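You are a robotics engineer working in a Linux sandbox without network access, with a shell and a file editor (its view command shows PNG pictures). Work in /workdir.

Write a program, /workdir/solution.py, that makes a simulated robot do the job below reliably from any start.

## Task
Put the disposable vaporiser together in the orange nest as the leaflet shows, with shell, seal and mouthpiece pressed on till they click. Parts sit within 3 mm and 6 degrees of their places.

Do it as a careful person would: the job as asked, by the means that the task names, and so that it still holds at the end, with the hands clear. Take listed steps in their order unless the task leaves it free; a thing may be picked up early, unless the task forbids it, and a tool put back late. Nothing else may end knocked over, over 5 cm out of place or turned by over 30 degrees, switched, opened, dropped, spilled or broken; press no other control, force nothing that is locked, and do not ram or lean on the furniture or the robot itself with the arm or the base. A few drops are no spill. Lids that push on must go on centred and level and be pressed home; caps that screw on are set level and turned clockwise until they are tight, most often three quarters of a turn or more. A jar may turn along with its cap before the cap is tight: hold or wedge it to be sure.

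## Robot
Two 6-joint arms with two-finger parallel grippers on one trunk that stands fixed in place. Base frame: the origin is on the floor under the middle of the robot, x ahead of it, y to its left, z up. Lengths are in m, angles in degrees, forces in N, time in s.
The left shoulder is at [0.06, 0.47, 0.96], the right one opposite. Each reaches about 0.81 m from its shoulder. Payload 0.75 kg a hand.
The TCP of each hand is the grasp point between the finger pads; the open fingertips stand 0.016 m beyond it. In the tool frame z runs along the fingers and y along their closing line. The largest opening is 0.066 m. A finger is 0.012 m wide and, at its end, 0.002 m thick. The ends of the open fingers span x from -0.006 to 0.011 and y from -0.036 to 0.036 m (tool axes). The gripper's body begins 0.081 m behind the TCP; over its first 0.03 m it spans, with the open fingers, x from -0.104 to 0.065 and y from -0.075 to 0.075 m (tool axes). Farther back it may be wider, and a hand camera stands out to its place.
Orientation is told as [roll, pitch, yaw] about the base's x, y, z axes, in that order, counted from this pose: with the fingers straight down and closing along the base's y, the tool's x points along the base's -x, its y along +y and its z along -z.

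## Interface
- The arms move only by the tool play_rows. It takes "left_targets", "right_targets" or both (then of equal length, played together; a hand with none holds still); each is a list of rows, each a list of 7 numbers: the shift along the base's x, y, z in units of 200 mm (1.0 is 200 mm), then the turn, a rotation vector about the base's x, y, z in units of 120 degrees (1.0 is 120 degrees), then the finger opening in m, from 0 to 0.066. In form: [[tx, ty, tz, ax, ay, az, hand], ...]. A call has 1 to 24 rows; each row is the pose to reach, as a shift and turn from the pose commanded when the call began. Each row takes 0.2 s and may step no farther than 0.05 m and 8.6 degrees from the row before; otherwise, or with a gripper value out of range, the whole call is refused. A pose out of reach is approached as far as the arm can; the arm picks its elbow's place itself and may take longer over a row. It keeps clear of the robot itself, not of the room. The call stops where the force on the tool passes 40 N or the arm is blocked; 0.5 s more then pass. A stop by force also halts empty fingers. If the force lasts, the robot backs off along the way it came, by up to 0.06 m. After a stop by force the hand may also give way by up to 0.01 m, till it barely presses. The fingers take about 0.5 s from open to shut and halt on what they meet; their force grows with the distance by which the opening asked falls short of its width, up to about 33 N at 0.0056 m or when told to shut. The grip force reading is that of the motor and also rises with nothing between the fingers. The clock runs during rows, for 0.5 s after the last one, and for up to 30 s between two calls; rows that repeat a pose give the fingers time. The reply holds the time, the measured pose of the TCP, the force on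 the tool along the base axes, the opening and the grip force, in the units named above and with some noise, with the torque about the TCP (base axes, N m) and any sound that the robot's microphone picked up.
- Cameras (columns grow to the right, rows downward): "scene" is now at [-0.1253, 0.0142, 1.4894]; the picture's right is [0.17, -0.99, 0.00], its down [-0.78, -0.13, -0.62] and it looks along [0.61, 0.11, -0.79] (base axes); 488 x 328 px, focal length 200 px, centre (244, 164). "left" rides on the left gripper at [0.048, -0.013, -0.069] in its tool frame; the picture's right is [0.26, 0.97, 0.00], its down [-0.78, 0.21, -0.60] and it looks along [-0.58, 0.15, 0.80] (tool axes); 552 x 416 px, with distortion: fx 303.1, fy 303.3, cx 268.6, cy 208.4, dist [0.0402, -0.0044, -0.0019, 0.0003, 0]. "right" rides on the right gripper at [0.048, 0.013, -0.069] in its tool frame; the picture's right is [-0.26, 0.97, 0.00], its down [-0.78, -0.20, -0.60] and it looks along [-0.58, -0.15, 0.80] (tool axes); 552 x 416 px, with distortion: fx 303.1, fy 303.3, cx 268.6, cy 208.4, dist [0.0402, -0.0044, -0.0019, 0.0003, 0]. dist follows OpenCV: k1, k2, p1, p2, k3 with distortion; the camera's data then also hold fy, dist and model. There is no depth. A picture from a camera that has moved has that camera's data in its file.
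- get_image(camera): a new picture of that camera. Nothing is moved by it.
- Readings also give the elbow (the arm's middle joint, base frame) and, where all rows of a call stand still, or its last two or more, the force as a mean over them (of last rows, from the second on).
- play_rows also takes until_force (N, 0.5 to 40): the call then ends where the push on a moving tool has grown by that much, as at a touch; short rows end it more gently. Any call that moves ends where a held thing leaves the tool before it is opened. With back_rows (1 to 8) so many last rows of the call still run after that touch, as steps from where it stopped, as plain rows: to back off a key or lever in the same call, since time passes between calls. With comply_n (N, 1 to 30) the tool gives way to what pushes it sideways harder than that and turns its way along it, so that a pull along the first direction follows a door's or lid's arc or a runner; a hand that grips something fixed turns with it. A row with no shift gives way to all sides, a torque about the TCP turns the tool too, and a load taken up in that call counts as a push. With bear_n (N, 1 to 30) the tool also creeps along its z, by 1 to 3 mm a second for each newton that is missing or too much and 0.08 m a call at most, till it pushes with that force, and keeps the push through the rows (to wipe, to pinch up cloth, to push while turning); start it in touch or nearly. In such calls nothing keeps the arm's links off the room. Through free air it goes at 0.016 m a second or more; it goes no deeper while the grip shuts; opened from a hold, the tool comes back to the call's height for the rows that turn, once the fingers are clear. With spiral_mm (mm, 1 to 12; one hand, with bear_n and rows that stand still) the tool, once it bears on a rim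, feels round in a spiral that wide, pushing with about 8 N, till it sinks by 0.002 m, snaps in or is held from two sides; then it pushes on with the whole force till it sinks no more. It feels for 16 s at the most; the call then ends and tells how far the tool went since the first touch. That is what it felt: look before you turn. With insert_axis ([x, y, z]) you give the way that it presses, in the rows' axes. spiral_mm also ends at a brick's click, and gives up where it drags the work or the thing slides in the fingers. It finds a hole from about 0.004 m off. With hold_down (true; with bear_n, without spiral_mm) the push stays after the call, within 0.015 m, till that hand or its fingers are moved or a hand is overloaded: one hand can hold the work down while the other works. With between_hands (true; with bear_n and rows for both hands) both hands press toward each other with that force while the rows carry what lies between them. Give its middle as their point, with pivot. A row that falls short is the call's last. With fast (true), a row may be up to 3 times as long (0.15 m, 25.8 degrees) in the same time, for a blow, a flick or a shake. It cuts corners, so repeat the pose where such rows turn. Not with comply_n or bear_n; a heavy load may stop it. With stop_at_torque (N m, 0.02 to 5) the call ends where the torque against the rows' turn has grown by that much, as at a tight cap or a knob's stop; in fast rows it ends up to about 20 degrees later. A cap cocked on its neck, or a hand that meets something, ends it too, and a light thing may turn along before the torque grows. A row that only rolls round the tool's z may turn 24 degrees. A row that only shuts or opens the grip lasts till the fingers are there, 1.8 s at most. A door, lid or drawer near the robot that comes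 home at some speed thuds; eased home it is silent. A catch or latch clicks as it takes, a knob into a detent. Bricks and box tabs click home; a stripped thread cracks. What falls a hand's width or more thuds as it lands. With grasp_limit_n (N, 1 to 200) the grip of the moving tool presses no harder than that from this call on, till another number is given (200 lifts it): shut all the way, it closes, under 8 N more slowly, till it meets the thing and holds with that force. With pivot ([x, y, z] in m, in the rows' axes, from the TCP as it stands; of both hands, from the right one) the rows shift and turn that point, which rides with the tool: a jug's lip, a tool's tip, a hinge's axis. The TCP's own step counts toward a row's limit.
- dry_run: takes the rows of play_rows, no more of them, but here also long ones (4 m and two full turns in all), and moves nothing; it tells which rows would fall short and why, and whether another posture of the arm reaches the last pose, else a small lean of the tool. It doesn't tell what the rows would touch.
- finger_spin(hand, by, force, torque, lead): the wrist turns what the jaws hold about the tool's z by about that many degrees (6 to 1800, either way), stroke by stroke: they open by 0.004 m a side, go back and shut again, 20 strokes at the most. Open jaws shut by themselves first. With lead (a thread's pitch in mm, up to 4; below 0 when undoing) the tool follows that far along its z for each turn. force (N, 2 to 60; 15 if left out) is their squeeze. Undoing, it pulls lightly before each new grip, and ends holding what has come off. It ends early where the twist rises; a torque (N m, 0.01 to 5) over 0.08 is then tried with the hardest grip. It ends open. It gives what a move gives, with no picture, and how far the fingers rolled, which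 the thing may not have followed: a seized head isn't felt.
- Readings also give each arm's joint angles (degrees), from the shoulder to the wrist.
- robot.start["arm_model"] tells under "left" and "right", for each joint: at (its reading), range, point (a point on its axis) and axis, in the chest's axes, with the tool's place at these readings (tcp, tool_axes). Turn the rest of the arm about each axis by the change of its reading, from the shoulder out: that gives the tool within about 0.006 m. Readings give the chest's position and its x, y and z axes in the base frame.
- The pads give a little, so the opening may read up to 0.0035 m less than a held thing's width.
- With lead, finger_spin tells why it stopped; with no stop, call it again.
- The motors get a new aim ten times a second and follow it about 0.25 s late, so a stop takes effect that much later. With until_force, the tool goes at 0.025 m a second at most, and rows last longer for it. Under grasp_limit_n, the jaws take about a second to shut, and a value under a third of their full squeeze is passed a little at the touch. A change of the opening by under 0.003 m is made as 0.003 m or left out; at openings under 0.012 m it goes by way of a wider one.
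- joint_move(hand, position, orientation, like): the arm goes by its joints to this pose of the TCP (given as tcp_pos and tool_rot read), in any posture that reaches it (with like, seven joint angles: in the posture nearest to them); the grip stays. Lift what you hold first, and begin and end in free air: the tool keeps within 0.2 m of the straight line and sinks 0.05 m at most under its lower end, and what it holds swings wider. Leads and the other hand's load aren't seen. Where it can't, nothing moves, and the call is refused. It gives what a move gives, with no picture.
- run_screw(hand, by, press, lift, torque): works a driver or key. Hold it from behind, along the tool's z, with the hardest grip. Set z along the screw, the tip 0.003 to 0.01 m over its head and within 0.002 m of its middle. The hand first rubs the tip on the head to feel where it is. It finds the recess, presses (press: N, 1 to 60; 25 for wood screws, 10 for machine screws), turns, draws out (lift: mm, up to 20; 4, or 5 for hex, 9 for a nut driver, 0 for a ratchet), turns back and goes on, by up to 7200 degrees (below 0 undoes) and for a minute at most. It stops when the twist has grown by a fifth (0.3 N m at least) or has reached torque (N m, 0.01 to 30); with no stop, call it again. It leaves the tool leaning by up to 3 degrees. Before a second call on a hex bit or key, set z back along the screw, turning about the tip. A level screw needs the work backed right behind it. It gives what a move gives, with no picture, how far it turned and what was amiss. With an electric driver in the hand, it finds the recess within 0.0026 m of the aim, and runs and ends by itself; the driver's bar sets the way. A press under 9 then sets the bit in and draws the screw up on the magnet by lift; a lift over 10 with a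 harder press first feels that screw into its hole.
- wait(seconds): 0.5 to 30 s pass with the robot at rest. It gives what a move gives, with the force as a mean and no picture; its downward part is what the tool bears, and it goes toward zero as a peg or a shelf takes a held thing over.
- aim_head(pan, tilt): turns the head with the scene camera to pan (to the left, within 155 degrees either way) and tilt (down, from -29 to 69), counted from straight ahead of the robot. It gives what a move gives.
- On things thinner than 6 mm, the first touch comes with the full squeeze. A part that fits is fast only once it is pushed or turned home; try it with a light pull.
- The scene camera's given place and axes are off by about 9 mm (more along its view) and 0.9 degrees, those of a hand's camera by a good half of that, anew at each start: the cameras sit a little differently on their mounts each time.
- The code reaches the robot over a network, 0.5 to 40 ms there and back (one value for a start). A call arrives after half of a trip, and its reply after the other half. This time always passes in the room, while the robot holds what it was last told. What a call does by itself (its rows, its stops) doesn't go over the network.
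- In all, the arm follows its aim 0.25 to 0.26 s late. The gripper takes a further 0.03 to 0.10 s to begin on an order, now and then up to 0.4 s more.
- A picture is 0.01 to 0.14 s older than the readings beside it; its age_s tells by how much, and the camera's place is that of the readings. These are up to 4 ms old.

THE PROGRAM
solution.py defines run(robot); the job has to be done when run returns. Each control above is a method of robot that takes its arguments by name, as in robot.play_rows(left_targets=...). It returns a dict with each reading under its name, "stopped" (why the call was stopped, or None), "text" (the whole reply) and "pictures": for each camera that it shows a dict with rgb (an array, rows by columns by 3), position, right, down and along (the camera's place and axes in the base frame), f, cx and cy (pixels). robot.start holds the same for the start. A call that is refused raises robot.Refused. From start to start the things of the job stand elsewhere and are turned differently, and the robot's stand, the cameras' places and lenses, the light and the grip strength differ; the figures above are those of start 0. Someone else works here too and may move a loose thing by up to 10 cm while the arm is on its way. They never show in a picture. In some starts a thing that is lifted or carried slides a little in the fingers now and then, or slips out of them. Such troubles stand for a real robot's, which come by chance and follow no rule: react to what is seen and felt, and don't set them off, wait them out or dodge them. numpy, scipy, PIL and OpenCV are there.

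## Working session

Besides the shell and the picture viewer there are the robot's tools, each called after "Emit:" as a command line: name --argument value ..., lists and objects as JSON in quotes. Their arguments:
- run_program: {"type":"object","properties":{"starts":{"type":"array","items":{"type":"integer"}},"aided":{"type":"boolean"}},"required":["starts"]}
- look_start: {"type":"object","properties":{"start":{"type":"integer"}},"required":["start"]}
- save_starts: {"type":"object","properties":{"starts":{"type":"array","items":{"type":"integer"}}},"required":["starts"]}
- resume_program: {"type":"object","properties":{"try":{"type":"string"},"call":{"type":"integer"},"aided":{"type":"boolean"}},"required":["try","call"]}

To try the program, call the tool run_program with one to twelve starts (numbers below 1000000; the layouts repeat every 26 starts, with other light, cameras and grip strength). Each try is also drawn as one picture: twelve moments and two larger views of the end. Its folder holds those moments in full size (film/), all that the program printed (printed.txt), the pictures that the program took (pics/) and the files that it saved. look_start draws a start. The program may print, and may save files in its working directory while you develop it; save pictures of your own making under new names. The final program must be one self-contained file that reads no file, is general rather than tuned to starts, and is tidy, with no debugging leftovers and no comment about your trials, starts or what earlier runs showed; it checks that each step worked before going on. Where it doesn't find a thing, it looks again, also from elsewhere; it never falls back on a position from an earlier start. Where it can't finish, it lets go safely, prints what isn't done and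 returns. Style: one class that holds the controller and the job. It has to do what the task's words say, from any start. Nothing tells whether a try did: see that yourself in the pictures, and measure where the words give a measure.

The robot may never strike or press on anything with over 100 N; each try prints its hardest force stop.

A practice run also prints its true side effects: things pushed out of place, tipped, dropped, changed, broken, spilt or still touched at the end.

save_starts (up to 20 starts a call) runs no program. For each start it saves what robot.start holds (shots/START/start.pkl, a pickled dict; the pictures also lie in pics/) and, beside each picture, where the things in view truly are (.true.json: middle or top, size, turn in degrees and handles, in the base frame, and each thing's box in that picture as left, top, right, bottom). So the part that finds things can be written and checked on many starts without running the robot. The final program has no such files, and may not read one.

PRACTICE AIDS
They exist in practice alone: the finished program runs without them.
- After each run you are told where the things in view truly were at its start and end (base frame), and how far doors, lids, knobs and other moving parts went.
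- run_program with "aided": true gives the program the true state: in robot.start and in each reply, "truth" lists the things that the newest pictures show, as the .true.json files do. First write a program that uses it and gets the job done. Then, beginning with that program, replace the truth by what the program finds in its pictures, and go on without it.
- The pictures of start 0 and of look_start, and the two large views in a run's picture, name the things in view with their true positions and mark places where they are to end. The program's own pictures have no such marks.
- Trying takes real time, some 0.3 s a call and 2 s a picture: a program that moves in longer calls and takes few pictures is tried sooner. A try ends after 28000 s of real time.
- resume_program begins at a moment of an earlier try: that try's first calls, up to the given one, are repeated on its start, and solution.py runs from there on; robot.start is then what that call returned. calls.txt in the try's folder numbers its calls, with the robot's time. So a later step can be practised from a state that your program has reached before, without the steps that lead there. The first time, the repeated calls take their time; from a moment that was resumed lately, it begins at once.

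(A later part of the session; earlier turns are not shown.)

View /workdir/runs/035_start52013/film.png

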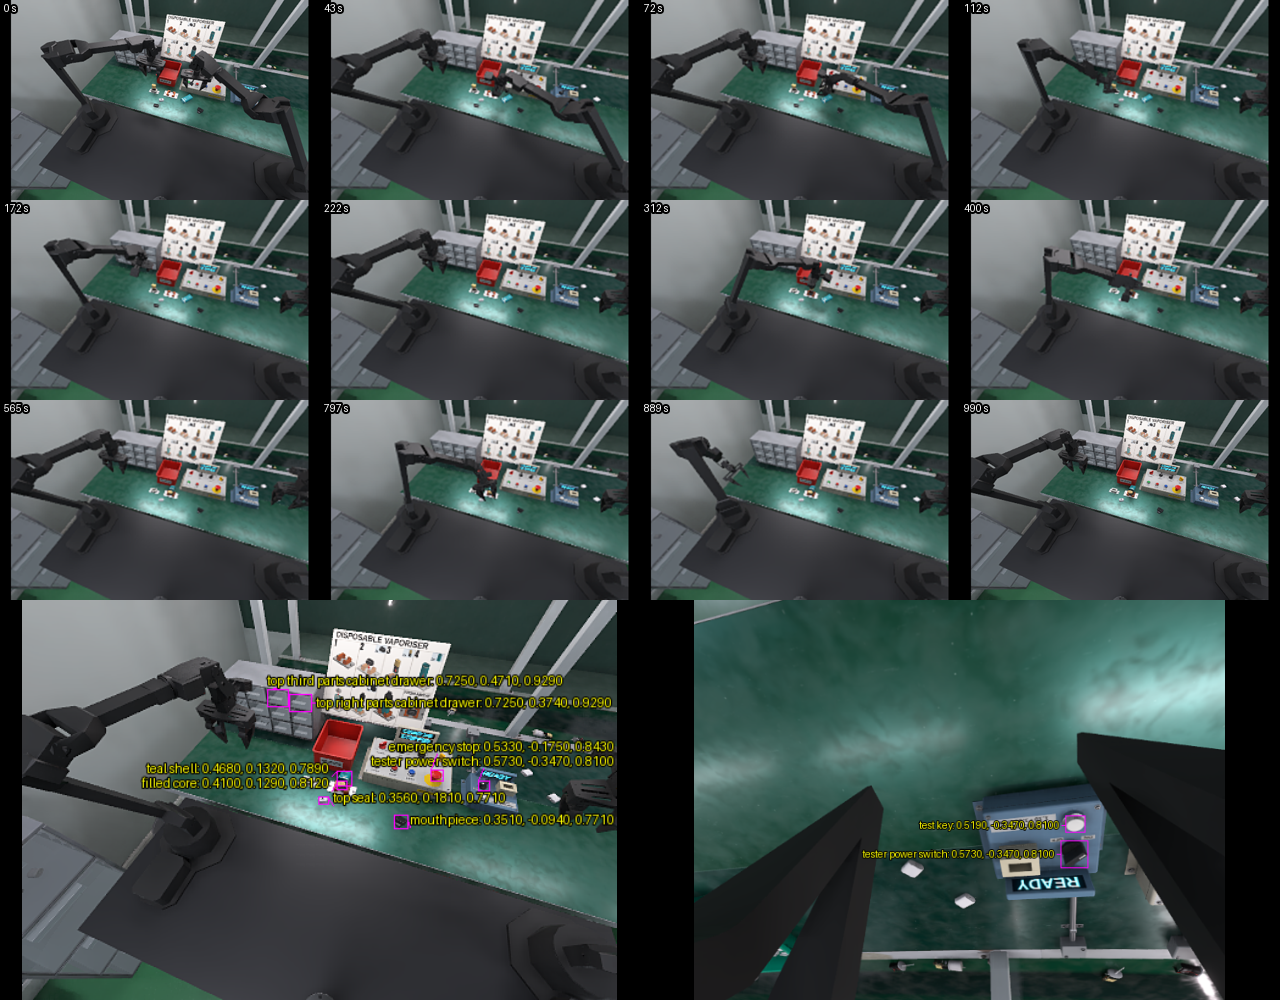

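```bash
cd /workdir && awk '{printf "%s:%s:%s  ", $1,$2,substr($4,1,3)}' runs/035_start52013/calls.txt | fold -w 220 | sed -n 1,40p; sed -n 400,800p solution.py
```

```text
1:0.8:joi  2:1.5:joi  3:5.5:pla  4:10.8:pla  5:14.3:pla  6:14.3:get  7:14.7:get  8:20.2:pla  9:22.4:pla  10:22.4:get  11:27.9:pla  12:30.1:pla  13:35.4:pla  14:37.9:pla  15:37.9:get  16:43.4:pla  17:43.4:get  18:47.4:pla
  19:47.4:get  20:51.2:pla  21:51.2:get  22:56.8:pla  23:57.5:pla  24:57.5:get  25:63.2:pla  26:66.4:pla  27:66.4:get  28:72.0:pla  29:72.7:pla  30:72.8:get  31:78.3:pla  32:79.3:pla  33:79.3:get  34:84.8:pla  35:89.3:pl
a  36:94.1:pla  37:94.1:get  38:99.3:pla  39:99.3:get  40:104.8:pla  41:106.1:pla  42:106.1:get  43:111.7:pla  44:112.8:pla  45:112.8:get  46:118.4:pla  47:122.1:pla  48:122.1:get  49:127.7:pla  50:128.4:pla  51:128.4:ge
t  52:133.0:pla  53:133.0:get  54:138.6:pla  55:143.9:pla  56:149.2:pla  57:154.6:pla  58:158.1:pla  59:158.1:get  60:163.6:pla  61:166.4:pla  62:166.4:get  63:171.7:pla  64:171.7:get  65:178.4:pla  66:178.4:get  67:182.
9:pla  68:182.9:get  69:190.6:pla  70:190.6:get  71:195.0:pla  72:195.1:get  73:205.9:pla  74:208.2:pla  75:213.3:pla  76:213.4:get  77:221.8:pla  78:226.3:pla  79:226.3:get  80:232.5:pla  81:237.6:pla  82:237.6:get  83:
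240.1:pla  84:240.1:get  85:242.3:pla  86:242.4:get  87:244.1:pla  88:245.5:pla  89:246.8:pla  90:248.1:pla  91:250.5:pla  92:250.5:get  93:256.2:pla  94:256.2:get  95:258.4:pla  96:258.5:get  97:260.5:pla  98:261.9:pla 
 99:263.0:pla  100:264.3:pla  101:265.7:pla  102:267.0:pla  103:268.1:pla  104:269.3:pla  105:270.4:pla  106:271.8:pla  107:273.9:pla  108:275.9:pla  109:280.3:pla  110:281.6:pla  111:281.6:get  112:285.6:pla  113:285.6:
get  114:287.9:pla  115:293.2:pla  116:294.5:pla  117:294.6:get  118:296.6:pla  119:296.6:get  120:298.8:pla  121:298.8:get  122:300.6:pla  123:301.9:pla  124:303.9:pla  125:303.9:get  126:308.5:pla  127:308.5:get  128:3
10.5:pla  129:310.5:get  130:312.3:pla  131:313.7:pla  132:315.0:pla  133:316.4:pla  134:317.7:pla  135:318.8:pla  136:320.0:pla  137:321.1:pla  138:322.2:pla  139:323.4:pla  140:325.6:pla  141:327.7:pla  142:333.1:pla  
143:334.2:pla  144:335.5:pla  145:335.5:get  146:341.3:pla  147:345.2:pla  148:345.2:get  149:350.2:pla  150:355.6:pla  151:358.9:pla  152:358.9:get  153:361.1:pla  154:361.1:get  155:363.4:pla  156:363.4:get  157:365.0:
pla  158:366.3:pla  159:368.3:pla  160:368.3:get  161:374.1:pla  162:379.4:pla  163:381.6:pla  164:381.6:get  165:384.2:pla  166:384.2:get  167:386.6:pla  168:388.0:pla  169:389.3:pla  170:390.4:pla  171:391.6:pla  172:3
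92.9:pla  173:394.2:pla  174:395.4:pla  175:396.5:pla  176:397.6:pla  177:398.8:pla  178:399.9:pla  179:401.3:pla  180:402.6:pla  181:403.9:pla  182:405.3:pla  183:406.6:pla  184:407.7:pla  185:409.1:pla  186:410.2:pla  
187:411.3:pla  188:416.7:pla  189:420.6:pla  190:421.9:pla  191:423.1:pla  192:424.4:pla  193:424.5:get  194:426.8:pla  195:428.2:pla  196:429.5:pla  197:430.8:pla  198:432.2:pla  199:433.5:pla  200:438.8:pla  201:442.8:
pla  202:444.1:pla  203:449.4:pla  204:453.4:pla  205:454.7:pla  206:455.8:pla  207:457.0:pla  208:458.1:pla  209:459.4:pla  210:461.2:pla  211:466.6:pla  212:471.9:pla  213:477.3:pla  214:478.0:pla  215:479.1:pla  216:4
79.1:get  217:483.7:pla  218:483.8:get  219:489.6:pla  220:492.5:pla  221:492.5:get  222:498.6:pla  223:499.7:pla  224:499.7:get  225:506.1:pla  226:506.1:get  227:513.0:pla  228:513.0:get  229:519.1:pla  230:522.5:pla  
231:522.5:get  232:530.4:pla  233:530.4:get  234:534.9:pla  235:534.9:get  236:540.1:pla  237:540.1:get  238:542.9:pla  239:542.9:get  240:548.1:pla  241:548.1:get  242:552.3:pla  243:557.7:pla  244:559.2:pla  245:559.2:
get  246:564.8:pla  247:566.3:pla  248:569.0:pla  249:569.0:get  250:572.3:pla  251:577.4:pla  252:577.5:get  253:580.7:pla  254:580.7:get  255:586.3:pla  256:591.2:pla  257:591.3:get  258:596.3:pla  259:599.9:pla  260:5
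99.9:get  261:603.5:pla  262:607.7:pla  263:607.7:get  264:613.2:pla  265:616.1:pla  266:616.1:get  267:626.0:pla  268:627.4:pla  269:627.4:get  270:635.8:pla  271:639.1:pla  272:639.1:get  273:648.8:pla  274:651.5:pla  
275:651.5:get  276:659.6:pla  277:659.6:get  278:667.0:pla  279:667.0:get  280:676.0:pla  281:676.0:get  282:682.4:pla  283:682.4:get  284:690.1:pla  285:691.9:pla  286:691.9:get  287:697.9:pla  288:703.3:pla  289:704.0:
pla  290:704.0:get  291:712.7:pla  292:713.4:pla  293:717.7:pla  294:717.8:get  295:723.8:pla  296:728.8:pla  297:728.8:get  298:735.8:pla  299:735.8:get  300:740.3:pla  301:744.1:pla  302:744.1:get  303:748.0:pla  304:7
51.8:pla  305:751.8:get  306:755.7:pla  307:758.9:pla  308:758.9:get  309:763.8:pla  310:763.9:get  311:769.6:pla  312:769.7:get  313:778.2:pla  314:779.9:pla  315:779.9:get  316:789.3:pla  317:791.1:pla  318:791.1:get  
319:796.9:pla  320:796.9:get  321:802.7:pla  322:802.7:get  323:808.1:pla  324:813.4:pla  325:816.6:pla  326:816.6:get  327:822.2:pla  328:825.3:pla  329:829.3:pla  330:829.3:get  331:833.4:pla  332:838.8:pla  333:840.9:
pla  334:840.9:get  335:844.5:pla  336:844.5:get  337:852.1:pla  338:854.1:pla  339:859.4:pla  340:861.1:pla  341:861.2:get  342:866.9:pla  343:868.6:pla  344:873.9:pla  345:875.6:pla  346:875.7:get  347:882.0:pla  348:8
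83.7:pla  349:889.0:pla  350:890.4:pla  351:890.4:get  352:895.9:pla  353:898.2:pla  354:898.2:get  355:902.4:pla  356:902.4:get  357:908.3:pla  358:908.4:get  359:914.6:pla  360:914.6:get  361:918.5:pla  362:918.5:get  
363:924.2:pla  364:924.2:get  365:929.1:pla  366:934.6:pla  367:936.1:pla  368:936.2:get  369:941.8:pla  370:943.4:pla  371:946.5:pla  372:946.5:get  373:949.8:pla  374:954.9:pla  375:955.0:get  376:958.2:pla  377:958.3:
get  378:964.1:pla  379:969.0:pla  380:969.0:get  381:974.1:pla  382:977.6:pla  383:977.7:get  384:981.3:pla  385:985.5:pla  386:985.5:get  387:989.7:pla  
def slide(picture, scene, name, radius):
    """The shift in pixels at which a body's colours and outline fit the picture best, and how well."""
    colours = paint(picture, {name: scene[name]})
    near = cv2.dilate(np.uint8(colours > 0), np.ones((9, 9), np.uint8))
    x, y, width, height = cv2.boundingRect(near)
    if not width:
        return np.zeros(2), 0.

    def window(image, beyond):
        framed = cv2.copyMakeBorder(image, *[radius] * 4, cv2.BORDER_CONSTANT, value=beyond)
        return np.float32(framed[y:y + height + 2 * radius, x:x + width + 2 * radius])

    hidden = window(paint(picture, {'fingers': scene['fingers']}), 0) > 0
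    hidden &= name != 'fingers'
    colours, near = colours[y:y + height, x:x + width], near[y:y + height, x:x + width] > 0
    borders = edge_directions(np.float32(colours) * 50)
    score = cv2.matchTemplate(window(picture.directions, 0) * ~hidden[..., None], borders, cv2.TM_CCORR)
    score *= .5 / (norm(borders, axis=2).sum() + 1)
    for colour in np.unique(colours):
        layer = picture.match[colour] if colour else 1 - picture.match[np.bincount(colours[colours > 0]).argmax()]
        score += .5 / near.sum() * cv2.matchTemplate(np.where(hidden, np.float32(.4), window(layer, .4)),
                                                     np.float32(near & (colours == colour)), cv2.TM_CCORR)
    row, column = np.unravel_index(score.argmax(), score.shape)
    return np.array([column, row]) - radius, score.max()


def fit(picture, scene, name, covariance, camera):
    """Fit a body's edges to the picture, near its pose in the scene."""
    mesh, expected = scene[name]
    prior, step, random = inv(covariance), np.zeros(6), np.random.default_rng(0)
    edges = visible_edges(picture, scene, name, camera)
    unseen = Record(points=0, quality=0., merit=0., surprise=0.)
    if edges is None:
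        return unseen
    stages = [(14, (4, 3, 2, 2, 1.5), 50), (8, (2.5, 2, 1.5, 1, 1), 25), (4, (1.5, 1, 1), 8), (3, (1, .8, .8), 1)]
    blur = np.mean((edges.rate @ covariance * edges.rate).sum(1)) ** .5
    if blur > 4:
        moved, _ = slide(picture, scene, name, int(min(4 * blur, 110)))
        step = np.linalg.solve(edges.rate.T @ edges.rate / 50 + prior, edges.rate.T @ edges.across @ moved / 50)
        stages.insert(0, (28, (8, 6, 4, 3, 2, 2), 80))
    for radius, widths, tries in stages:
        edges = visible_edges(picture, {**scene, name: (mesh, nudge(expected, step))}, name, camera)
        if edges is None:
            return unseen
        offsets, merits = edge_candidates(picture, edges, radius)
        rate, trust = edges.rate, 1.2 * min(1, 200 / len(offsets))
        scatter = inv(prior + rate.T @ rate / len(rate) / (radius / 5) ** 2)
        moves = random.normal(size=(tries, 6)) @ np.linalg.cholesky(scatter).T
        moves[0] = 0
        for width in widths:
            misses = offsets - (moves @ rate.T)[..., None]
            support = merits * np.exp(-.5 * (misses / width) ** 2)
            misses = np.take_along_axis(misses, support.argmax(2)[..., None], 2)[..., 0]
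            support = support.max(2)
            weights = trust * support / width ** 2
            score = trust * support.sum(1) - .5 * ((step + moves) @ prior * (step + moves)).sum(1)
            information = rate.T * weights[:, None] @ rate
            gradient = weights * misses @ rate - (step + moves) @ prior
            moves += np.linalg.solve(information + prior, gradient[..., None])[..., 0]
        step = step + moves[score.argmax()]
    contrast = (edges.before != edges.after) * np.where(np.maximum(edges.before, edges.after) == OTHER, .4, 1)
    noise = inv(information[0] + np.diag(spread(200, 200) ** -2))
    return Record(pose=nudge(expected, step), beyond=noise @ prior @ step, noise=noise, points=contrast.sum(),
                  quality=(support[0] > .2) @ contrast / max(contrast.sum(), 20), merit=support[0].mean(),
                  surprise=(step @ prior @ step) ** .5)


# ---------------------------------------------------------------- the station and the parts

def box(x, y, z):
    """A box from its extents in millimetres, as (pose, half sizes)."""
    extent = np.array([x, y, z]) * MM
    return shift(*extent.mean(1)), np.diff(extent)[:, 0] / 2


FURNITURE = [box((86, 280), (0, 138), (0, 50)), box((76, 286), (-10, 147), (50, 88)),     # reject bin
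             box((66, 260), (-388, -60), (0, 66)), box((80, 260), (-370, -80), (66, 94)),   # control panel
             box((255, 420), (-400, 150), (0, 450)),                                        # display, leaflet
             box((55, 240), (-620, -422), (0, 94)),                                         # tester
             box((200, 400), (185, 585), (0, 235))]                                         # drawers
ROBOT_DECK = box((-300, 192), (-700, 700), (790, 845))      # in the robot's frame
BENCH_FRONT, BENCH_BACK = -200 * MM, 70 * MM               # the clear strip of the bench
FIXTURE = [box((-25, 25), (-52, 52), (0, 8)), box((-25, 5), (92, 168), (0, 6)), box((-24, 4), (108, 152), (0, 24))]
FIXTURE += [box(x, side * np.array(y)[::side], (0, 24)) for side in (-1, 1)
            for x, y in [((-20, 20), (20.4, 30)), ((-20, -12.9), (10, 20.4)), ((12.9, 20), (10, 20.4))]]
ACROSS = spin(Z, -90 * DEG)
CORE_IN_HOLDER = shift(-10 * MM, 130 * MM, 46 * MM) @ ACROSS


def part(colour, size, foot, rims, tilts, grips, clicks=0, press_gap=0):
    """A part that sits foot over the bench when home, having passed rims at these heights above that.

    It can rest at the tilts; it is laid out at the first. A grip is (closing axis, width there, x
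    and z of the spot, how far the fingertips reach past the spot, its drawback); the hand may come
    to it from any side. Once the part is home, so many clicks have been heard in all. It is pressed
    from above, by fingertips that stand press_gap apart on a diagonal.
    """
    grasps, widths, drawbacks, presses = [], [], [], []
    for (axis, width, x, z, past, drawback), lean, flip in product(grips, range(0, 360, 10), (0, np.pi)):
        grasps.append(shift(x * MM, 0, (z - size[Z] / 2) * MM) @ spin(Z, (axis == X) * np.pi / 2)
                      @ spin(Y, lean * DEG) @ TOOL_DOWN @ spin(Z, flip) @ shift(-2 * MM, 0, (past - 17) * MM))
        widths.append(width * MM)
        drawbacks.append(drawback)
    for diagonal, lean, flip in product((-40, 40), range(-30, 31, 5), (0, np.pi)):
        turn = spin(Z, diagonal * DEG) @ spin(Y, lean * DEG) @ TOOL_DOWN @ spin(Z, flip)
        tip = 3.5 - np.clip(20 * turn[Z, X], -3, 3)
        presses.append(shift(z=size[Z] / 2 * MM) @ turn @ shift(-tip * MM, 0, -17.5 * MM))
    return Record(colour=colour, half=np.array(size) * MM / 2, seat=shift(z=(foot + size[Z] / 2) * MM) @ ACROSS,
                  rims=np.array(rims) * MM, tilts=tilts, grasps=np.array(grasps), widths=np.array(widths),
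                  drawbacks=np.array(drawbacks), clicks=clicks, presses=np.array(presses), press_gap=press_gap * MM)


PARTS = {     # in the order of the leaflet
    'end cap': part(DARK, (40, 24.5, 16), foot=6, rims=[18], tilts=(0, 106, 180, 90),
                    grips=[*((Y, 19.5, x, 12, 1.5, 0) for x in (-3, 0, 3)),
                           (X, 35.3, 0, 12, 1.5, 0), (X, 40, 0, 3, 2, 0)]),
    'core': part(YELLOW, (32, 18.4, 80), foot=12, rims=[10], tilts=(87, 0),
                 grips=[(Y, 18.4, 0, 59, 10, 0), (X, 31.7, 0, 56, 4, 2)]),
    'shell': part(TEAL, (40, 24.8, 78), foot=12.5, rims=[71, 10], tilts=(90, 0, 180), clicks=1, press_gap=29,
                  grips=[(X, 40, 0, 42, 7, 0), (X, 40, 0, 60, 5, 1), (X, 40, 0, 20, 6, 1), (Y, 24.8, 0, 66, 10, 1)]),
    'seal': part(WHITE, (35, 20, 21), foot=83.5, rims=[8], tilts=(0, 90, 180, 139), clicks=2,
                 grips=[(Y, 20, 0, 14, 3, 0), (X, 35, 0, 14, 3, 0), (X, 35, 0, 8, 3, 0)]),
    'mouthpiece': part(DARK, (40, 25, 36), foot=90.5, rims=[11], tilts=(113, 0, 90), clicks=3,
                       grips=[(X, 40, 0, 9, 5, 0), (X, 23, 0, 30, 2, 0), (Y, 25, 0, 11, 6, 0)]),
}


def at_nest(pose):
    return norm(pose[:2, 3]) < 15 * MM


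def in_fixture(pose):
    return at_nest(pose) or at_nest(inv(CORE_IN_HOLDER) @ pose)


def yaw_of(pose):
    return np.arctan2(pose[Y, X], pose[X, X])


def on_bench(name, turn, x, y):
    """The pose of a part that is turned in this way and touches the bench."""
    return shift(x, y, -carry(turn, MESHES[name].corners)[:, Z].min()) @ turn


def resting(name, tilt, x=0., y=0., yaw=0.):
    return on_bench(name, spin(Z, yaw) @ spin(X, tilt * DEG), x, y)


def may_lean(name, pose):
    """Whether a loose part is so near to the fixture or the furniture that it may be propped up on them."""
    below = carry(pose, box_points(PARTS[name].half)) * [1, 1, 0]
    return min(distance(below, *block).min() for block in FIXTURE + FURNITURE) < 4 * MM


def come_to_rest(name, pose):
    """The pose at rest that is nearest to the one seen."""
    if may_lean(name, pose):
        return pose
    options = [resting(name, side * tilt, *pose[:2, 3], yaw_of(pose)) for tilt in PARTS[name].tilts for side in (1, -1)]
    return min(options, key=lambda option: norm(between(pose, option)[3:]))


def play_at_rest(name, pose, mm, degrees):
    """Deviations for a part that lies loose."""
    height, tilt = (2.5, 6) if may_lean(name, pose) else (.3, .4)
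    return spread(np.array([mm, mm, height]), np.array([tilt, tilt, degrees]))


def hand_model():
    """Points on the shut hand in the tool frame, the side to which each opens, and the room that it needs."""
    rows = []
    for z in (18, 14, 10, 6, 1, -5, -12, -20, -30, -42, -55, -68):
        x0, x1, y0, y1 = finger_section(max(z, -36))
        rows += [(x, side * y, z, side, max(0, -z - 5) / 12) for side in (-1, 1)
                 for x in np.linspace(min(x0, -3), x1 + 5 * (z < -36), 3) for y in (y0, y1 + 12 * (z < -60))]
    rail = product((-24, 0, 24), np.linspace(-75, 75, 11), (-81, -105))
    housing = product((-104, -78, -52), (-26, 0, 26), (-88, -112, -135))
    camera = product((38, 65), (-28, 0, 28), (-64, -92))
    rows += [(*point, 0, 5) for point in (*rail, *housing, *camera)]
    rows = np.array(rows + [(0, 0, z, 0, 45) for z in (-130, -165, -200)])
    return Record(points=rows[:, :3] * MM, opens=np.outer(rows[:, 3], [0, .5, 0]), room=rows[:, 4] * MM)


HAND = hand_model()


def box_points(half):
    return np.array(list(product(*[(-h, 0, h) for h in half])))


def distance(points, pose, half):
    """How far points are outside of a box."""
    beyond = np.abs(carry(inv(pose), points)) - half
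    return norm(np.maximum(beyond, 0), axis=-1) + np.minimum(beyond.max(-1), 0)


def clearance(points, room, boxes, enough=30 * MM):
    """The least free distance of each set of points from the bench and the boxes, counted up to enough."""
    flat, room = points.reshape(-1, 3), np.broadcast_to(room, points.shape[:-1]).ravel()
    underside = flat[:, Z] - room
    free = np.minimum(underside, enough)
    for pose, half in boxes:
        extent = np.abs(pose[:3, :3]) @ half + enough
        k = np.flatnonzero(underside < pose[Z, 3] + extent[Z])
        for axis in (Y, X):
            k = k[np.abs(flat[k, axis] - pose[axis, 3]) < extent[axis] + room[k]]
        free[k] = np.minimum(free[k], distance(flat[k], pose, half) - room[k])
    return free.reshape(points.shape[:-1]).min(-1)


# ---------------------------------------------------------------- the job

WIDE_OPEN = .066
TAKE_GAP, LEAVE_GAP = 13 * MM, 7 * MM       # how much wider than a part the fingers open
HOVER = 45 * MM
STOP_COST = 2.5
PATIENCE = 3                                # misses in a row before another way is sought
PARKED = np.array([12, -22, 118, 0, 84, 12]) * DEG
PAD = shift(2 * MM, 0, 12 * MM)             # what a slipping part swings about, in the tool's frame
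FINGERTIPS = shift(3.5 * MM, 0, 17.5 * MM)
SLIPPED = spread(np.array([3, .7, 3]), np.array([3, 8, 3]))
LEANS, HEADINGS, ROLLS = np.reshape(np.meshgrid(range(0, 60, 12), range(0, 360, 30), range(0, 360, 30)), (3, -1)) * DEG
ATTITUDES = spin(Z, HEADINGS) @ spin(Y, LEANS) @ spin(Z, ROLLS - HEADINGS) @ TOOL_DOWN
ARM_ERRORS = {'zero': np.full(6, 2 * DEG), 'sag': np.array([0, .1, .2, .8, .8, .8]) * DEG + 1e-6,
              'base': spread(5, .5), 'drift': spread(.6, .2), 'mount': spread(6.5, np.array([.4, .4, .5]))}


Stuck = type('Stuck', (Exception,), {})     # the job cannot go on
Hitch = type('Hitch', (Stuck,), {})         # a step went wrong and can be tried again


class VaporiserJob:
    """The controller and the job.

    The filter's state has six numbers for each kind of arm error, for the station and for each part;
    the latter are steps from a pose kept in anchor. The parts whose place is known are the keys of
    holder, which names the hand that has them. The parts that have been checked in the nest are in home.
    """

    def __init__(self, robot):
        self.robot, self.reading = robot, robot.start
        self.arms = {hand: Record(command=None, aim=None, trend=np.zeros(6), trim=np.zeros(6), grip=WIDE_OPEN,
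                                  tint=np.ones(3), looked_from=np.zeros(6), halted=False) for hand in SIDE}
        keys = [*product(SIDE, ARM_ERRORS), 'station', *PARTS]
        self.slot = {key: slice(6 * k, 6 * k + 6) for k, key in enumerate(keys)}
        self.state, self.covariance = np.zeros(6 * len(keys)), np.zeros((6 * len(keys),) * 2)
        for hand, kind in product(SIDE, ARM_ERRORS):
            self.restart((hand, kind), ARM_ERRORS[kind])
        self.anchor = {'station': shift(.47, .03, .76)}     # where the search for the nest begins
        self.holder, self.working, self.home, self.clicks = {}, None, [], 0
        self.tried, self.misses, self.fallen = {name: [] for name in PARTS}, 0, set()

    def call(self, control, **arguments):
        """Use one of the robot's controls, keeping its readings and counting the parts that click home."""
        self.reading = {**self.reading, **getattr(self.robot, control)(**arguments)}
        for sound in re.findall(r'snap|click|pop', ' '.join(re.findall(r'heard:.*', self.reading['text']))):
            self.clicks = max(0, self.clicks + (-1 if sound == 'pop' else 1))
        return self.reading

    # ---- what is believed

    def restart(self, key, deviations):
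        """Forget what the filter has learned about one thing."""
        slot = self.slot[key]
        self.state[slot] = self.covariance[slot] = self.covariance[:, slot] = 0
        self.covariance[slot, slot] = np.diag(deviations ** 2)

    def believe(self, name, pose, deviations, holder=None):
        """Take a part to be at this pose, in the station's frame or in that of its holder."""
        self.anchor[name], self.holder[name] = pose, holder
        self.restart(name, deviations)

    def doubt(self, key, deviations):
        self.covariance[self.slot[key], self.slot[key]] += np.diag(deviations ** 2)

    def local(self, name, state=None):
        """The pose of a part on the bench or in its hand, or of the station in the robot's frame."""
        return nudge(self.anchor[name], (self.state if state is None else state)[..., self.slot[name]])

    def read_joints(self, hand):
        pose = shift(*self.reading[f'{hand}_tcp_pos'])
        pose[:3, :3] = Rotation.from_euler('xyz', self.reading[f'{hand}_tool_rot'], degrees=True).as_matrix()
        return joints_for(hand, inv(SHOULDER[hand]) @ pose @ TOOL_DOWN)

    def tool(self, hand, q=None, state=None):
        """Where the tool truly is when the joints read q."""
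        q, state = self.read_joints(hand) if q is None else q, self.state if state is None else state
        zero, sag, base, drift = (state[..., self.slot[hand, kind]] for kind in ('zero', 'sag', 'base', 'drift'))
        reached = links(hand, q + zero + sag * gravity_torques(hand, q))[-1]
        return nudge(inv(self.local('station', state)) @ nudge(SHOULDER[hand], base) @ reached, drift)

    def joints(self, hand, pose):
        """What the joints have to read for the tool to be truly at this pose."""
        q = joints_for(hand, inv(SHOULDER[hand]) @ self.local('station') @ pose)
        for _ in range(3):
            q = joints_for(hand, links(hand, q)[-1] @ inv(self.tool(hand, q)) @ pose)
        return q

    def mount(self, hand, state=None):
        return nudge(MOUNT[hand], (self.state if state is None else state)[..., self.slot[hand, 'mount']])

    def camera(self, hand, state=None):
        return self.tool(hand, state=state) @ self.mount(hand, state)

    def where(self, name, state=None):
        """A part's pose in the station's frame."""
        holder = self.holder[name]
        return self.tool(holder, state=state) @ self.local(name, state) if holder else self.local(name, state)

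    def in_view(self, hand, name, state=None):
        if name == 'fingers':
            return inv(self.mount(hand, state))
        return inv(self.camera(hand, state)) @ (np.eye(4) if name == 'fixture' else self.where(name, state))

    def sensitivity(self, hand, name, state):
        """How a body's pose in the camera's frame changes with each number of the state."""
        poses = self.in_view(hand, name, np.vstack([state, state + 1e-6 * np.eye(len(state))]))
        return between(poses[0], poses[1:]).T / 1e-6

    # ---- seeing

    def snap(self, hand):
        """Take a picture; the arm's drift is forgotten by as much as it has moved since the last one."""
        arm, q, slot = self.arms[hand], self.read_joints(hand), self.slot[hand, 'drift']
        kept = .98 * np.exp(-norm(q - arm.looked_from))
        arm.looked_from = q
        self.state[slot] *= kept
        self.covariance[slot] *= kept
        self.covariance[:, slot] *= kept
        self.doubt((hand, 'drift'), ARM_ERRORS['drift'] * (1 - kept ** 2) ** .5)
        return develop(self.call('get_image', camera=hand)['pictures'][hand], arm.tint)

    def scene(self, hand):
        meshes = {**MESHES, 'fingers': finger_mesh(self.reading[f'{hand}_finger_gap'])}
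        return {name: (meshes[name], self.in_view(hand, name)) for name in ('fingers', 'fixture', *self.holder)}

    def match(self, hand, picture, name):
        """Fit a body to a picture, within what is believed about it."""
        rate = self.sensitivity(hand, name, self.state)
        covariance = rate @ self.covariance @ rate.T + np.diag(spread(.15, .1) ** 2)
        return fit(picture, self.scene(hand), name, covariance, self.camera(hand))

    def learn(self, hand, name, found):
        """Iterated Kalman update from one fit."""
        state, noise = self.state, found.noise + np.diag(spread(.1, .1 if name == 'fixture' else .3) ** 2)
        for _ in range(3):
            rate = self.sensitivity(hand, name, state)
            gain = self.covariance @ rate.T @ inv(rate @ self.covariance @ rate.T + noise)
            miss = between(self.in_view(hand, name, state), found.pose) + found.beyond
            state = self.state + gain @ (miss + rate @ (state - self.state))
        keep = np.eye(len(state)) - gain @ rate
        self.state, self.covariance = state, keep @ self.covariance @ keep.T + gain @ noise @ gain.T

    def accept(self, hand, name, found, quality):
        """Learn from a fit if it is good enough."""
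        good = found.quality > quality and found.surprise < 7
        if good:
            self.learn(hand, name, found)
        return good

    def measure(self, hand, picture, name):
        return self.accept(hand, name, self.match(hand, picture, name), .4 if name in PARTS else .55)

    def tell_ends(self, hand, picture, name):
        """Tell a part's ends apart, if the picture allows; the shell's differ only by the white band near its top."""
        if name != 'shell':
            return True
        scene, teal = self.scene(hand), []
        for pose in scene[name][1] @ spin(Y, np.array([0, np.pi])):
            alone = {name: (MESHES[name], pose)}
            band = (paint(picture, alone) == WHITE) & (paint(picture, {**scene, **alone}) == WHITE)
            band = cv2.erode(np.uint8(band), np.ones((3, 3))) > 0
            teal.append(picture.match[TEAL][band].mean() if band.sum() > 60 else .45)
        if teal[0] - teal[1] > .3:
            self.anchor[name] = self.anchor[name] @ spin(Y, np.pi)
        return min(teal) < .15 and max(teal) > .4

    def orient(self, hand):
        """Take a picture and learn from the landmarks in it where the camera is."""
        picture = self.snap(hand)
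        for name in ['fixture'] + [name for name in ('core', 'shell') if name in self.home][-1:]:
            self.measure(hand, picture, name)
        return picture

    def look(self, hand, name, quality=.4):
        """Take a picture and tell whether a part was seen; a clearly better fit some way off means it has moved."""
        def worth(fitted):
            return fitted.quality + .5 * np.log(fitted.merit + .02) - .05 * fitted.surprise

        self.doubt(name, spread(.15, .2))
        picture, holder, pose = self.orient(hand), self.holder[name], self.local(name)
        found = self.match(hand, picture, name)
        best = worth(found) + .28, found, (self.anchor[name], self.state.copy(), self.covariance.copy())
        swings = (0, -12, 12, -24, 24) if holder and (found.quality < .6 or found.surprise > 3.5) else (0,)
        for swing in swings:
            self.believe(name, PAD @ spin(Y, swing * DEG) @ inv(PAD) @ pose,
                         SLIPPED if holder else play_at_rest(name, pose, 7, 12), holder)
            moved = self.match(hand, picture, name)
            if worth(moved) - .003 * abs(swing) > best[0] and moved.quality > .55 and moved.merit > .27:
                best = worth(moved), moved, (self.anchor[name], self.state.copy(), self.covariance.copy())
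```

```bash
cd /workdir && sed -n 800,1150p solution.py
```

```text
                best = worth(moved), moved, (self.anchor[name], self.state.copy(), self.covariance.copy())
        _, found, (self.anchor[name], self.state, self.covariance) = best
        seen = self.accept(hand, name, found, quality)
        if seen:
            self.tell_ends(hand, picture, name)
        return seen

    # ---- moving

    def play(self, hand, commands):
        """Run through joint commands."""
        arm, path = self.arms[hand], []
        for last, q in zip([arm.command, *commands], commands):
            step = between(*links(hand, np.array([last, q]))[-1])
            count = int(max(norm(step[:3]) / .04, norm(step[3:]) / (7.5 * DEG))) + 1
            path += list(np.linspace(last, q, count + 1)[1:])
        for first in range(0, len(path), 24):
            chunk = np.array(path[first:first + 24])
            steps = between(links(hand, arm.command)[-1], links(hand, chunk)[-1]) / spread(200, 120)
            rows = np.c_[steps, np.full(len(chunk), arm.grip)].tolist()
            stopped = self.call('play_rows', **{f'{hand}_targets': rows})['stopped']
            arm.command = chunk[-1]
            if stopped:
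                arm.command, arm.aim, arm.halted = self.read_joints(hand), self.read_joints(hand), True
                raise Hitch(f'the {hand} arm was stopped')

    def follow(self, hand, path):
        """Make the joints pass through these readings, leading each by its friction."""
        arm, commands = self.arms[hand], []
        for q in np.clip(path, *JOINT_RANGE):
            trend = np.clip(arm.trend + (q - arm.aim) / (.03 * DEG), -1, 1)
            middle, half = joint_play(hand, q)
            if np.abs(trend - arm.trend).max() > .5:
                commands.append(arm.aim - middle + trend * half)
            commands.append(q - middle + trend * half)
            arm.aim, arm.trend = q, trend
        self.play(hand, commands + commands[-1:] * 2)

    def take_command(self, hand):
        """Make the commanded pose known, by a joint move to where the arm already is."""
        arm, q = self.arms[hand], self.read_joints(hand)
        q = q - joint_play(hand, q)[0]
        pose = SHOULDER[hand] @ links(hand, q)[-1]
        angles = Rotation.from_matrix((pose @ TOOL_DOWN)[:3, :3]).as_euler('xyz', degrees=True)
        self.call('joint_move', hand=hand, position=pose[:3, 3].tolist(), orientation=angles.tolist(),
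                  like=np.insert(q / DEG, 2, 0).tolist())
        arm.command, arm.aim, arm.trend, arm.halted = q, self.read_joints(hand), np.zeros(6), False

    def glide(self, hand, pose):
        """Go straight to a pose."""
        start = self.tool(hand, self.arms[hand].aim)
        step = between(start, nudge(pose, self.arms[hand].trim))
        count = int(max(norm(step[:3]) / (8 * MM), norm(step[3:]) / (4 * DEG))) + 1
        path = self.joints(hand, nudge(start, np.linspace(0, 1, count + 1)[1:, None] * step))
        self.follow(hand, path)

    def steer(self, hand, pose, gain):
        """Trim the aim by what the tool is off a pose."""
        arm, limit = self.arms[hand], spread(3, 1.5)
        arm.trim = np.clip(arm.trim + gain * between(self.tool(hand), pose), -limit, limit)

    def settle(self, hand, pose, tolerance):
        """Go to a pose and trim the aim till the tool is there; height counts less."""
        for _ in range(5):
            self.glide(hand, pose)
            miss = between(self.tool(hand), pose)
            if norm(miss[:3] * [1, 1, .5]) < tolerance and norm(miss[3:]) < DEG:
                break
            self.steer(hand, pose, .6)

    def set_grip(self, hand, gap):
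        arm = self.arms[hand]
        arm.grip = float(np.clip(gap, 0, WIDE_OPEN))
        self.play(hand, [arm.command] * 3)

    def obstacles(self, *skipped):
        deck = (inv(self.local('station')) @ ROBOT_DECK[0], ROBOT_DECK[1])
        return FURNITURE + FIXTURE + [deck] + [(self.where(name), PARTS[name].half) for name in self.holder
                                               if name not in skipped and not self.holder[name]]

    def held(self, hand):
        return next((name for name, holder in self.holder.items() if holder == hand), None)

    def room_for(self, hand, poses):
        """The clearance of the hand, as it is now and with what it holds, at these tool poses."""
        points, room = HAND.points + HAND.opens * self.reading[f'{hand}_finger_gap'], HAND.room
        name = self.held(hand)
        if name:
            load = carry(self.local(name), box_points(PARTS[name].half))
            points, room = np.vstack([points, load]), np.r_[room, np.full(len(load), 2 * MM)]
        return clearance(carry(poses, points), room, self.obstacles())

    def travel(self, hand, goal):
        """Go to the joint readings goal, raising the arm on the way as far as it takes to stay clear."""
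        if self.working not in (None, hand):
            self.park(self.working)
        self.working, start, routes = hand, self.arms[hand].aim, []
        self.arms[hand].trim = np.zeros(6)
        ends = self.tool(hand, np.array([start, goal]))
        for lift in np.array([0, 20, 40, 60, 85, 110, 140, 180, 240]) * MM:
            raised = self.joints(hand, shift(z=np.maximum(ends[:, Z, 3].min() + lift - ends[:, Z, 3], 0)) @ ends)
            corners = [start, *raised.clip(*JOINT_RANGE), goal] if lift else [start, goal]
            path = np.vstack([np.linspace(a, b, int(norm((b - a) * [3, 3, 2.5, 1, 1.3, 1]) / (9 * DEG)) + 2)[1:]
                              for a, b in zip(corners, corners[1:])])
            room = self.room_for(hand, self.tool(hand, np.vstack([start, path])))
            away = np.minimum(np.arange(len(room)), np.arange(len(room))[::-1])
            wanted = np.minimum(min(room[0], room[-1]) - MM + 4 * MM * away, 30 * MM)
            routes.append((min((room - wanted).min(), 0), -lift, path))
            if routes[-1][0] == 0:
                break
        self.follow(hand, max(routes, key=lambda route: route[:2])[2])

    def park(self, hand):
        self.travel(hand, PARKED)
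        self.working = None

    def view(self, hand, target, standoff, toward=(0, 0, -1), yaw=None):
        """Aim the hand's camera at a point from as near to the given direction as the arm allows."""
        for away in standoff * np.array([1, 1.2, 1.45]):
            focus = self.mount(hand) @ shift(0, -.24 * away, .97 * away)
            poses = shift(*target) @ ATTITUDES @ shift(*-focus[:3, 3])
            sight = (target - (poses @ self.mount(hand))[:, :3, 3]) / away
            q = self.joints(hand, poses)
            cost = np.arccos(sight @ toward / norm(toward) * .999) + .08 * norm(q - self.arms[hand].aim, axis=1)
            if yaw is not None:
                cost += 1 - np.cos(ROLLS - yaw)
            cost[(joint_margin(q) < 4 * DEG) | (self.room_for(hand, poses) < 25 * MM)] = np.inf
            if cost.min() < np.inf:
                self.travel(hand, q[cost.argmin()])
                if self.arms[hand].grip < WIDE_OPEN and not self.held(hand):
                    self.set_grip(hand, WIDE_OPEN)
                return True
        return False

    # ---- finding things

    def spots(self, hand, picture, mask):
        """Places on the bench that the thick patches of a mask cover, the thickest first."""
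        camera, spots = self.camera(hand), []
        thickness = cv2.distanceTransform(np.pad(np.uint8(mask), 1), cv2.DIST_L2, 3)[1:-1:2, 1:-1:2]
        rows, columns = np.nonzero(thickness > 3)
        sight = rays(picture, 2. * np.c_[columns, rows]) @ camera[:3, :3].T
        depth = (12 * MM - camera[Z, 3]) / np.minimum(sight[:, Z], -.1)
        points, thickness = camera[:3, 3] + depth[:, None] * sight, thickness[rows, columns] * depth / picture.f
        thickness *= (points[:, X] > BENCH_FRONT) & (clearance(points[:, None], 0, FURNITURE) > 0) & (depth < .38)
        while len(spots) < 12 and thickness.max(initial=0) > 4 * MM:
            spots.append(points[thickness.argmax()])
            thickness[norm(points - spots[-1], axis=1) < 22 * MM] = 0
        return spots

    def find_station(self, hand):
        """Find the orange nest, which fixes the station's frame."""
        guess = self.anchor['station']
        for x, y, standoff in [(0, 0, .32), (-.05, .12, .34), (0, -.1, .34), (-.05, 0, .26), (0, .2, .3)]:
            if not self.view(hand, np.array([x, y, 0]), standoff):
                continue
            picture = self.snap(hand)
            orange = cv2.morphologyEx(np.uint8(picture.match[ORANGE] > .5), cv2.MORPH_CLOSE, np.ones((29, 29)))
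            for spot, yaw in product(self.spots(hand, picture, orange)[:4], (0, -12, 12)):
                self.anchor['station'] = guess @ shift(*spot[:2]) @ spin(Z, yaw * DEG)
                self.restart('station', spread(np.array([8, 8, 1]), np.array([.2, .2, 3])))
                if self.measure(hand, picture, 'fixture'):
                    return
            self.anchor['station'] = guess
        raise Stuck('the nest was not found')

    def calibrate(self, hand):
        """Learn an arm's errors by looking at the fixture from several sides."""
        side, seen = SIDE[hand], 0
        for standoff, x, y, yaw in [(.26, 0, .3, 0), (.2, 0, 0, 90), (.2, .7, .2, 0), (.19, .3, .8, -70),
                                    (.17, .5, .5, 60), (.17, 0, .2, 150), (.2, .2, 1.2, 90), (.22, 1.2, 0, -30)]:
            if self.view(hand, np.array([0, .03, .01]), standoff, (x, y * side, -1), yaw * side * DEG):
                picture = self.snap(hand)
                seen += self.measure(hand, picture, 'fixture') & self.measure(hand, picture, 'fingers')
        if seen < 3:
            raise Stuck(f'the {hand} camera could not make out the nest')

    def tilts(self, name):
        """How a loose part may lie: as it was laid out, or anyhow once it has fallen."""
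        return PARTS[name].tilts[:None if name in self.fallen else 1]

    def identify(self, hand, picture, spot, names):
        """Which of the named parts may lie near a spot, and how: a list of (score, name, pose)."""
        camera, guesses, fits = self.camera(hand), [], []
        scene = {name: body for name, body in self.scene(hand).items() if name not in names}
        radius = int(14 * MM * picture.f / norm(spot - camera[:3, 3]))
        for name in names:
            mesh = MESHES[name]
            coloured = mesh.corners[np.unique(mesh.faces[mesh.colours == PARTS[name].colour])]
            coloured = np.array([coloured.min(0), coloured.max(0)])
            for tilt in self.tilts(name):
                for yaw in range(0, 360 if tilt % 180 else 180, 15):
                    patch = carry(resting(name, tilt, yaw=yaw * DEG), coloured)[:, :2].mean(0)
                    pose = inv(camera) @ resting(name, tilt, *spot[:2] - patch, yaw * DEG)
                    moved, score = slide(picture, {**scene, name: (mesh, pose)}, name, radius)
                    sight = rays(picture, project(picture, pose[None, :3, 3]) + moved)[0]
                    pose[:3, 3] = sight * (camera[Z, :3] @ pose[:3, 3]) / (camera[Z, :3] @ sight)
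                    guesses.append((score, name, tilt, yaw, pose))
        axes = np.kron(np.eye(2), camera[:3, :3])
        for _ in range(2 + len(guesses) // 12):
            score, name, tilt, yaw, pose = max(guesses, key=lambda guess: guess[0], default=[0] * 5)
            guesses = [g for g in guesses if g[1:3] != (name, tilt) or np.cos((g[3] - yaw) * DEG) < .8]
            if score < .45:
                break
            deviations = np.hypot(play_at_rest(name, camera @ pose, 1.5, 7), spread(np.array([0, 0, 2]), 2))
            found = fit(picture, {**scene, name: (MESHES[name], pose)}, name,
                        axes.T @ np.diag(deviations ** 2) @ axes, camera)
            if found.quality > .55:
                _, score = slide(picture, {**scene, name: (MESHES[name], found.pose)}, name, 1)
                fits.append((found.merit + 2 * score - .02 * found.surprise, name, camera @ found.pose))
        return fits

    def scan(self, hand, wanted):
        """Take a picture and look in it for the wanted parts; only one in full view counts."""
        picture = self.orient(hand)
        bare = cv2.dilate(paint(picture, self.scene(hand)), np.ones((5, 5))) == 0
        for colour in {PARTS[name].colour for name in wanted}:
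            colours = (DARK, WHITE) if colour in (DARK, WHITE) else (colour,)
            alike = [name for name in PARTS if PARTS[name].colour in colours and name not in self.home]
            mask = cv2.morphologyEx(np.uint8(picture.match[colour] > .5), cv2.MORPH_CLOSE, np.ones((5, 5))) & bare
            fits = [entry for spot in self.spots(hand, picture, mask)
                    for entry in self.identify(hand, picture, spot, alike)]
            while fits:
                score, name, pose = max(fits, key=lambda entry: entry[0])
                fits = [entry for entry in fits if norm((entry[2] - pose)[:3, 3]) > 22 * MM]
                pixels = project(picture, carry(inv(self.camera(hand)) @ pose, box_points(.8 * PARTS[name].half)))
                shown = cv2.remap(np.float32(bare), np.float32([pixels]), None, cv2.INTER_NEAREST).mean()
                framed = (pixels > 0).all() and (pixels < picture.size).all()
                if name in wanted and name not in self.holder and framed and shown > .7 and score > 1.6:
                    pose = come_to_rest(name, pose)
                    self.believe(name, pose, play_at_rest(name, pose, 4, 5))
                    if not (self.measure(hand, picture, name) and self.tell_ends(hand, picture, name)):
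                        del self.holder[name]

    def nearer_hand(self, point):
        return 'left' if carry(self.local('station'), np.array([point]))[0, Y] > -.02 else 'right'

    def search(self, names, near=None):
        """Look over the bench till the parts are found, first closely at a point if one is given.

        If one round does not find them, they may have tumbled, or lie where another part was taken to be.
        """
        def sweep(views, sought):
            for name in sought:
                self.holder.pop(name, None)
            for standoff, toward, spot in views:
                if set(names) <= set(self.holder):
                    break
                if self.view(self.nearer_hand(spot), spot, standoff, toward):
                    self.scan(self.working, [name for name in sought if name not in self.holder])
            return [name for name in names if name not in self.holder]

        spots, close = [np.array([x, y, 0]) for y in (.24, .08, -.08, -.24, -.38, .38) for x in (-.13, .03)], []
        if near is not None:
            spots = sorted([near * [1, 1, 0], *spots], key=lambda spot: norm(spot - near))
            close = [(.17, toward, spots[0]) for toward in [(0, 0, -1), (.5, .3, -1), (0, -.5, -1)]]
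        wide, *slanted = ([(standoff, toward, spot) for spot in spots] for standoff, toward in
                          [(.26, (0, 0, -1)), (.2, (.4, .3, -1)), (.22, (.1, -.5, -1))])
        missing = sweep(close[:1] + wide[:1] + close[1:] + wide[1:], names)
        if missing:
            others = [name for name in self.holder if not self.holder[name] and not in_fixture(self.where(name))]
            self.fallen.update(missing)
            missing = sweep(close + slanted[0] + slanted[1] + wide, missing + others)
            self.holder.update(dict.fromkeys(others))
        if missing:
            raise Stuck(f'the {" and the ".join(missing)} could not be found')

    def locate(self, name):
        """Make sure of where a part is that no hand holds."""
        spot = self.where(name)[:3, 3]
        if in_fixture(self.where(name)):
            hand = self.working or self.nearer_hand(spot)
            for toward in [(.7, 0, -1), (.4, .8, -1), (.4, -.8, -1)]:
                if self.view(hand, spot, .15, toward) and self.look(hand, name, .5):
                    return
        self.search([name], spot)

    def balance_colours(self, hand):
        """Take a camera's colour cast from the grey of its fingers."""
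        picture = self.snap(hand)
        self.measure(hand, picture, 'fingers')
        fingers = paint(picture, {'fingers': self.scene(hand)['fingers']})
        grey = picture.rgb[cv2.erode(fingers, np.ones((15, 15))) > 0]
        tint = np.median((grey + 1) / (grey.mean(1, keepdims=True) + 1), 0)
        self.arms[hand].tint = np.clip(tint, .88, 1.12) ** .7

    def prepare(self):
        """Get to know the arms and the cameras, and find the nest and the parts."""
        for hand in SIDE:
            self.take_command(hand)
        for hand in SIDE:
            self.park(hand)
        for hand in SIDE:
            self.balance_colours(hand)
        self.find_station('left')
        self.believe('core', CORE_IN_HOLDER, spread(.5, .7))
        for hand in reversed(SIDE):
            self.calibrate(hand)
        self.search([name for name in PARTS if name != 'core'])

    # ---- planning

    def effort(self, name, hand, places, grasps, widths, spare=TAKE_GAP, rise=30 * MM):
        """How awkward it is to hold a part by each grasp at each place; infinite where it cannot be done."""
        if len(places) * len(grasps) > 20000:
            return np.vstack([self.effort(name, hand, half, grasps, widths, spare, rise)
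                              for half in np.array_split(places, 2)])
        poses = places[:, None] @ grasps
        cost = np.full(poses.shape[:2], np.inf)
        place, grasp = np.nonzero((poses[..., Z, Z] < -.35) & (np.abs(poses[..., Z, Y]) < .33))
        poses = poses[place, grasp]
        k = joint_margin(joints_for(hand, inv(SHOULDER[hand]) @ self.local('station') @ poses)) > -3 * DEG
        k &= (poses[:, Z, :3] @ HAND.points.T - HAND.room).min(1) + poses[:, Z, 3] > 0
        if not k.any():
            return cost
        place, grasp, poses = place[k], grasp[k], poses[k]
        stages = np.array([poses, poses @ shift(z=-HOVER), shift(z=rise) @ poses])
        q = self.joints(hand, stages)
        margin = joint_margin(q).min(0)
        k = (margin > 2 * DEG) & (np.ptp(q, axis=0).max(1) < 60 * DEG)
        room, boxes = np.inf, self.obstacles(name)
        for stage, extra in [(0, 0), (0, spare), (1, spare)]:
            points = HAND.points + HAND.opens * (widths[grasp[k], None, None] + extra)
            room = np.minimum(room, clearance(carry(stages[stage, k], points), HAND.room, boxes, 10 * MM))
        lean = np.arccos(-poses[k, Z, Z].clip(-1, 1))
        cost[place[k], grasp[k]] = np.where(room > .5 * MM, (
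            1.5 * lean ** 2 + 2 * np.exp(-margin[k] / (7 * DEG)) + 2 * np.exp(-room / (2.5 * MM))
            + 30 * poses[k, Z, Y] ** 2 + .1 * q[0, k, 5] ** 2 + .1 * q[0, k, 3] ** 2), np.inf)
        return cost

    def seats(self, name):
        """The poses that a part may end in: either way round, but the core as it stood in its holder."""
        turns = [0] if name == 'core' and name not in self.fallen else [0, np.pi]
        return PARTS[name].seat @ spin(Z, np.array(turns))

    def stops(self, name):
        """Free places on the bench where a part can be put down to be taken anew, and where it then lies.

        A fallen part may need turning over, so it may be put down on any side; a squat one may be
        let go aslant, to drop onto its foot.
        """
        part, spots = PARTS[name], []
        grid = np.array([[x, y, 0] for x in (-150, -115, -80) for y in range(-260, 261, 20)]) * MM
        room = np.min([distance(grid + [0, 0, pose[Z, 3]], pose, half) for pose, half in self.obstacles(name)], 0)
        for k in np.argsort(-room):
            if room[k] > norm(part.half) + 8 * MM and all(norm(grid[k] - spot) > 65 * MM for spot in spots):
                spots.append(grid[k])
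        tilts, step = [(part.tilts[0],) * 2], 20
        if name in self.fallen and part.half[Z] < 15 * MM:
            tilts = [(0, 0), (25, 0), (-25, 0), *((side * part.tilts[1],) * 2 for side in (1, -1))]
            step = 30
```

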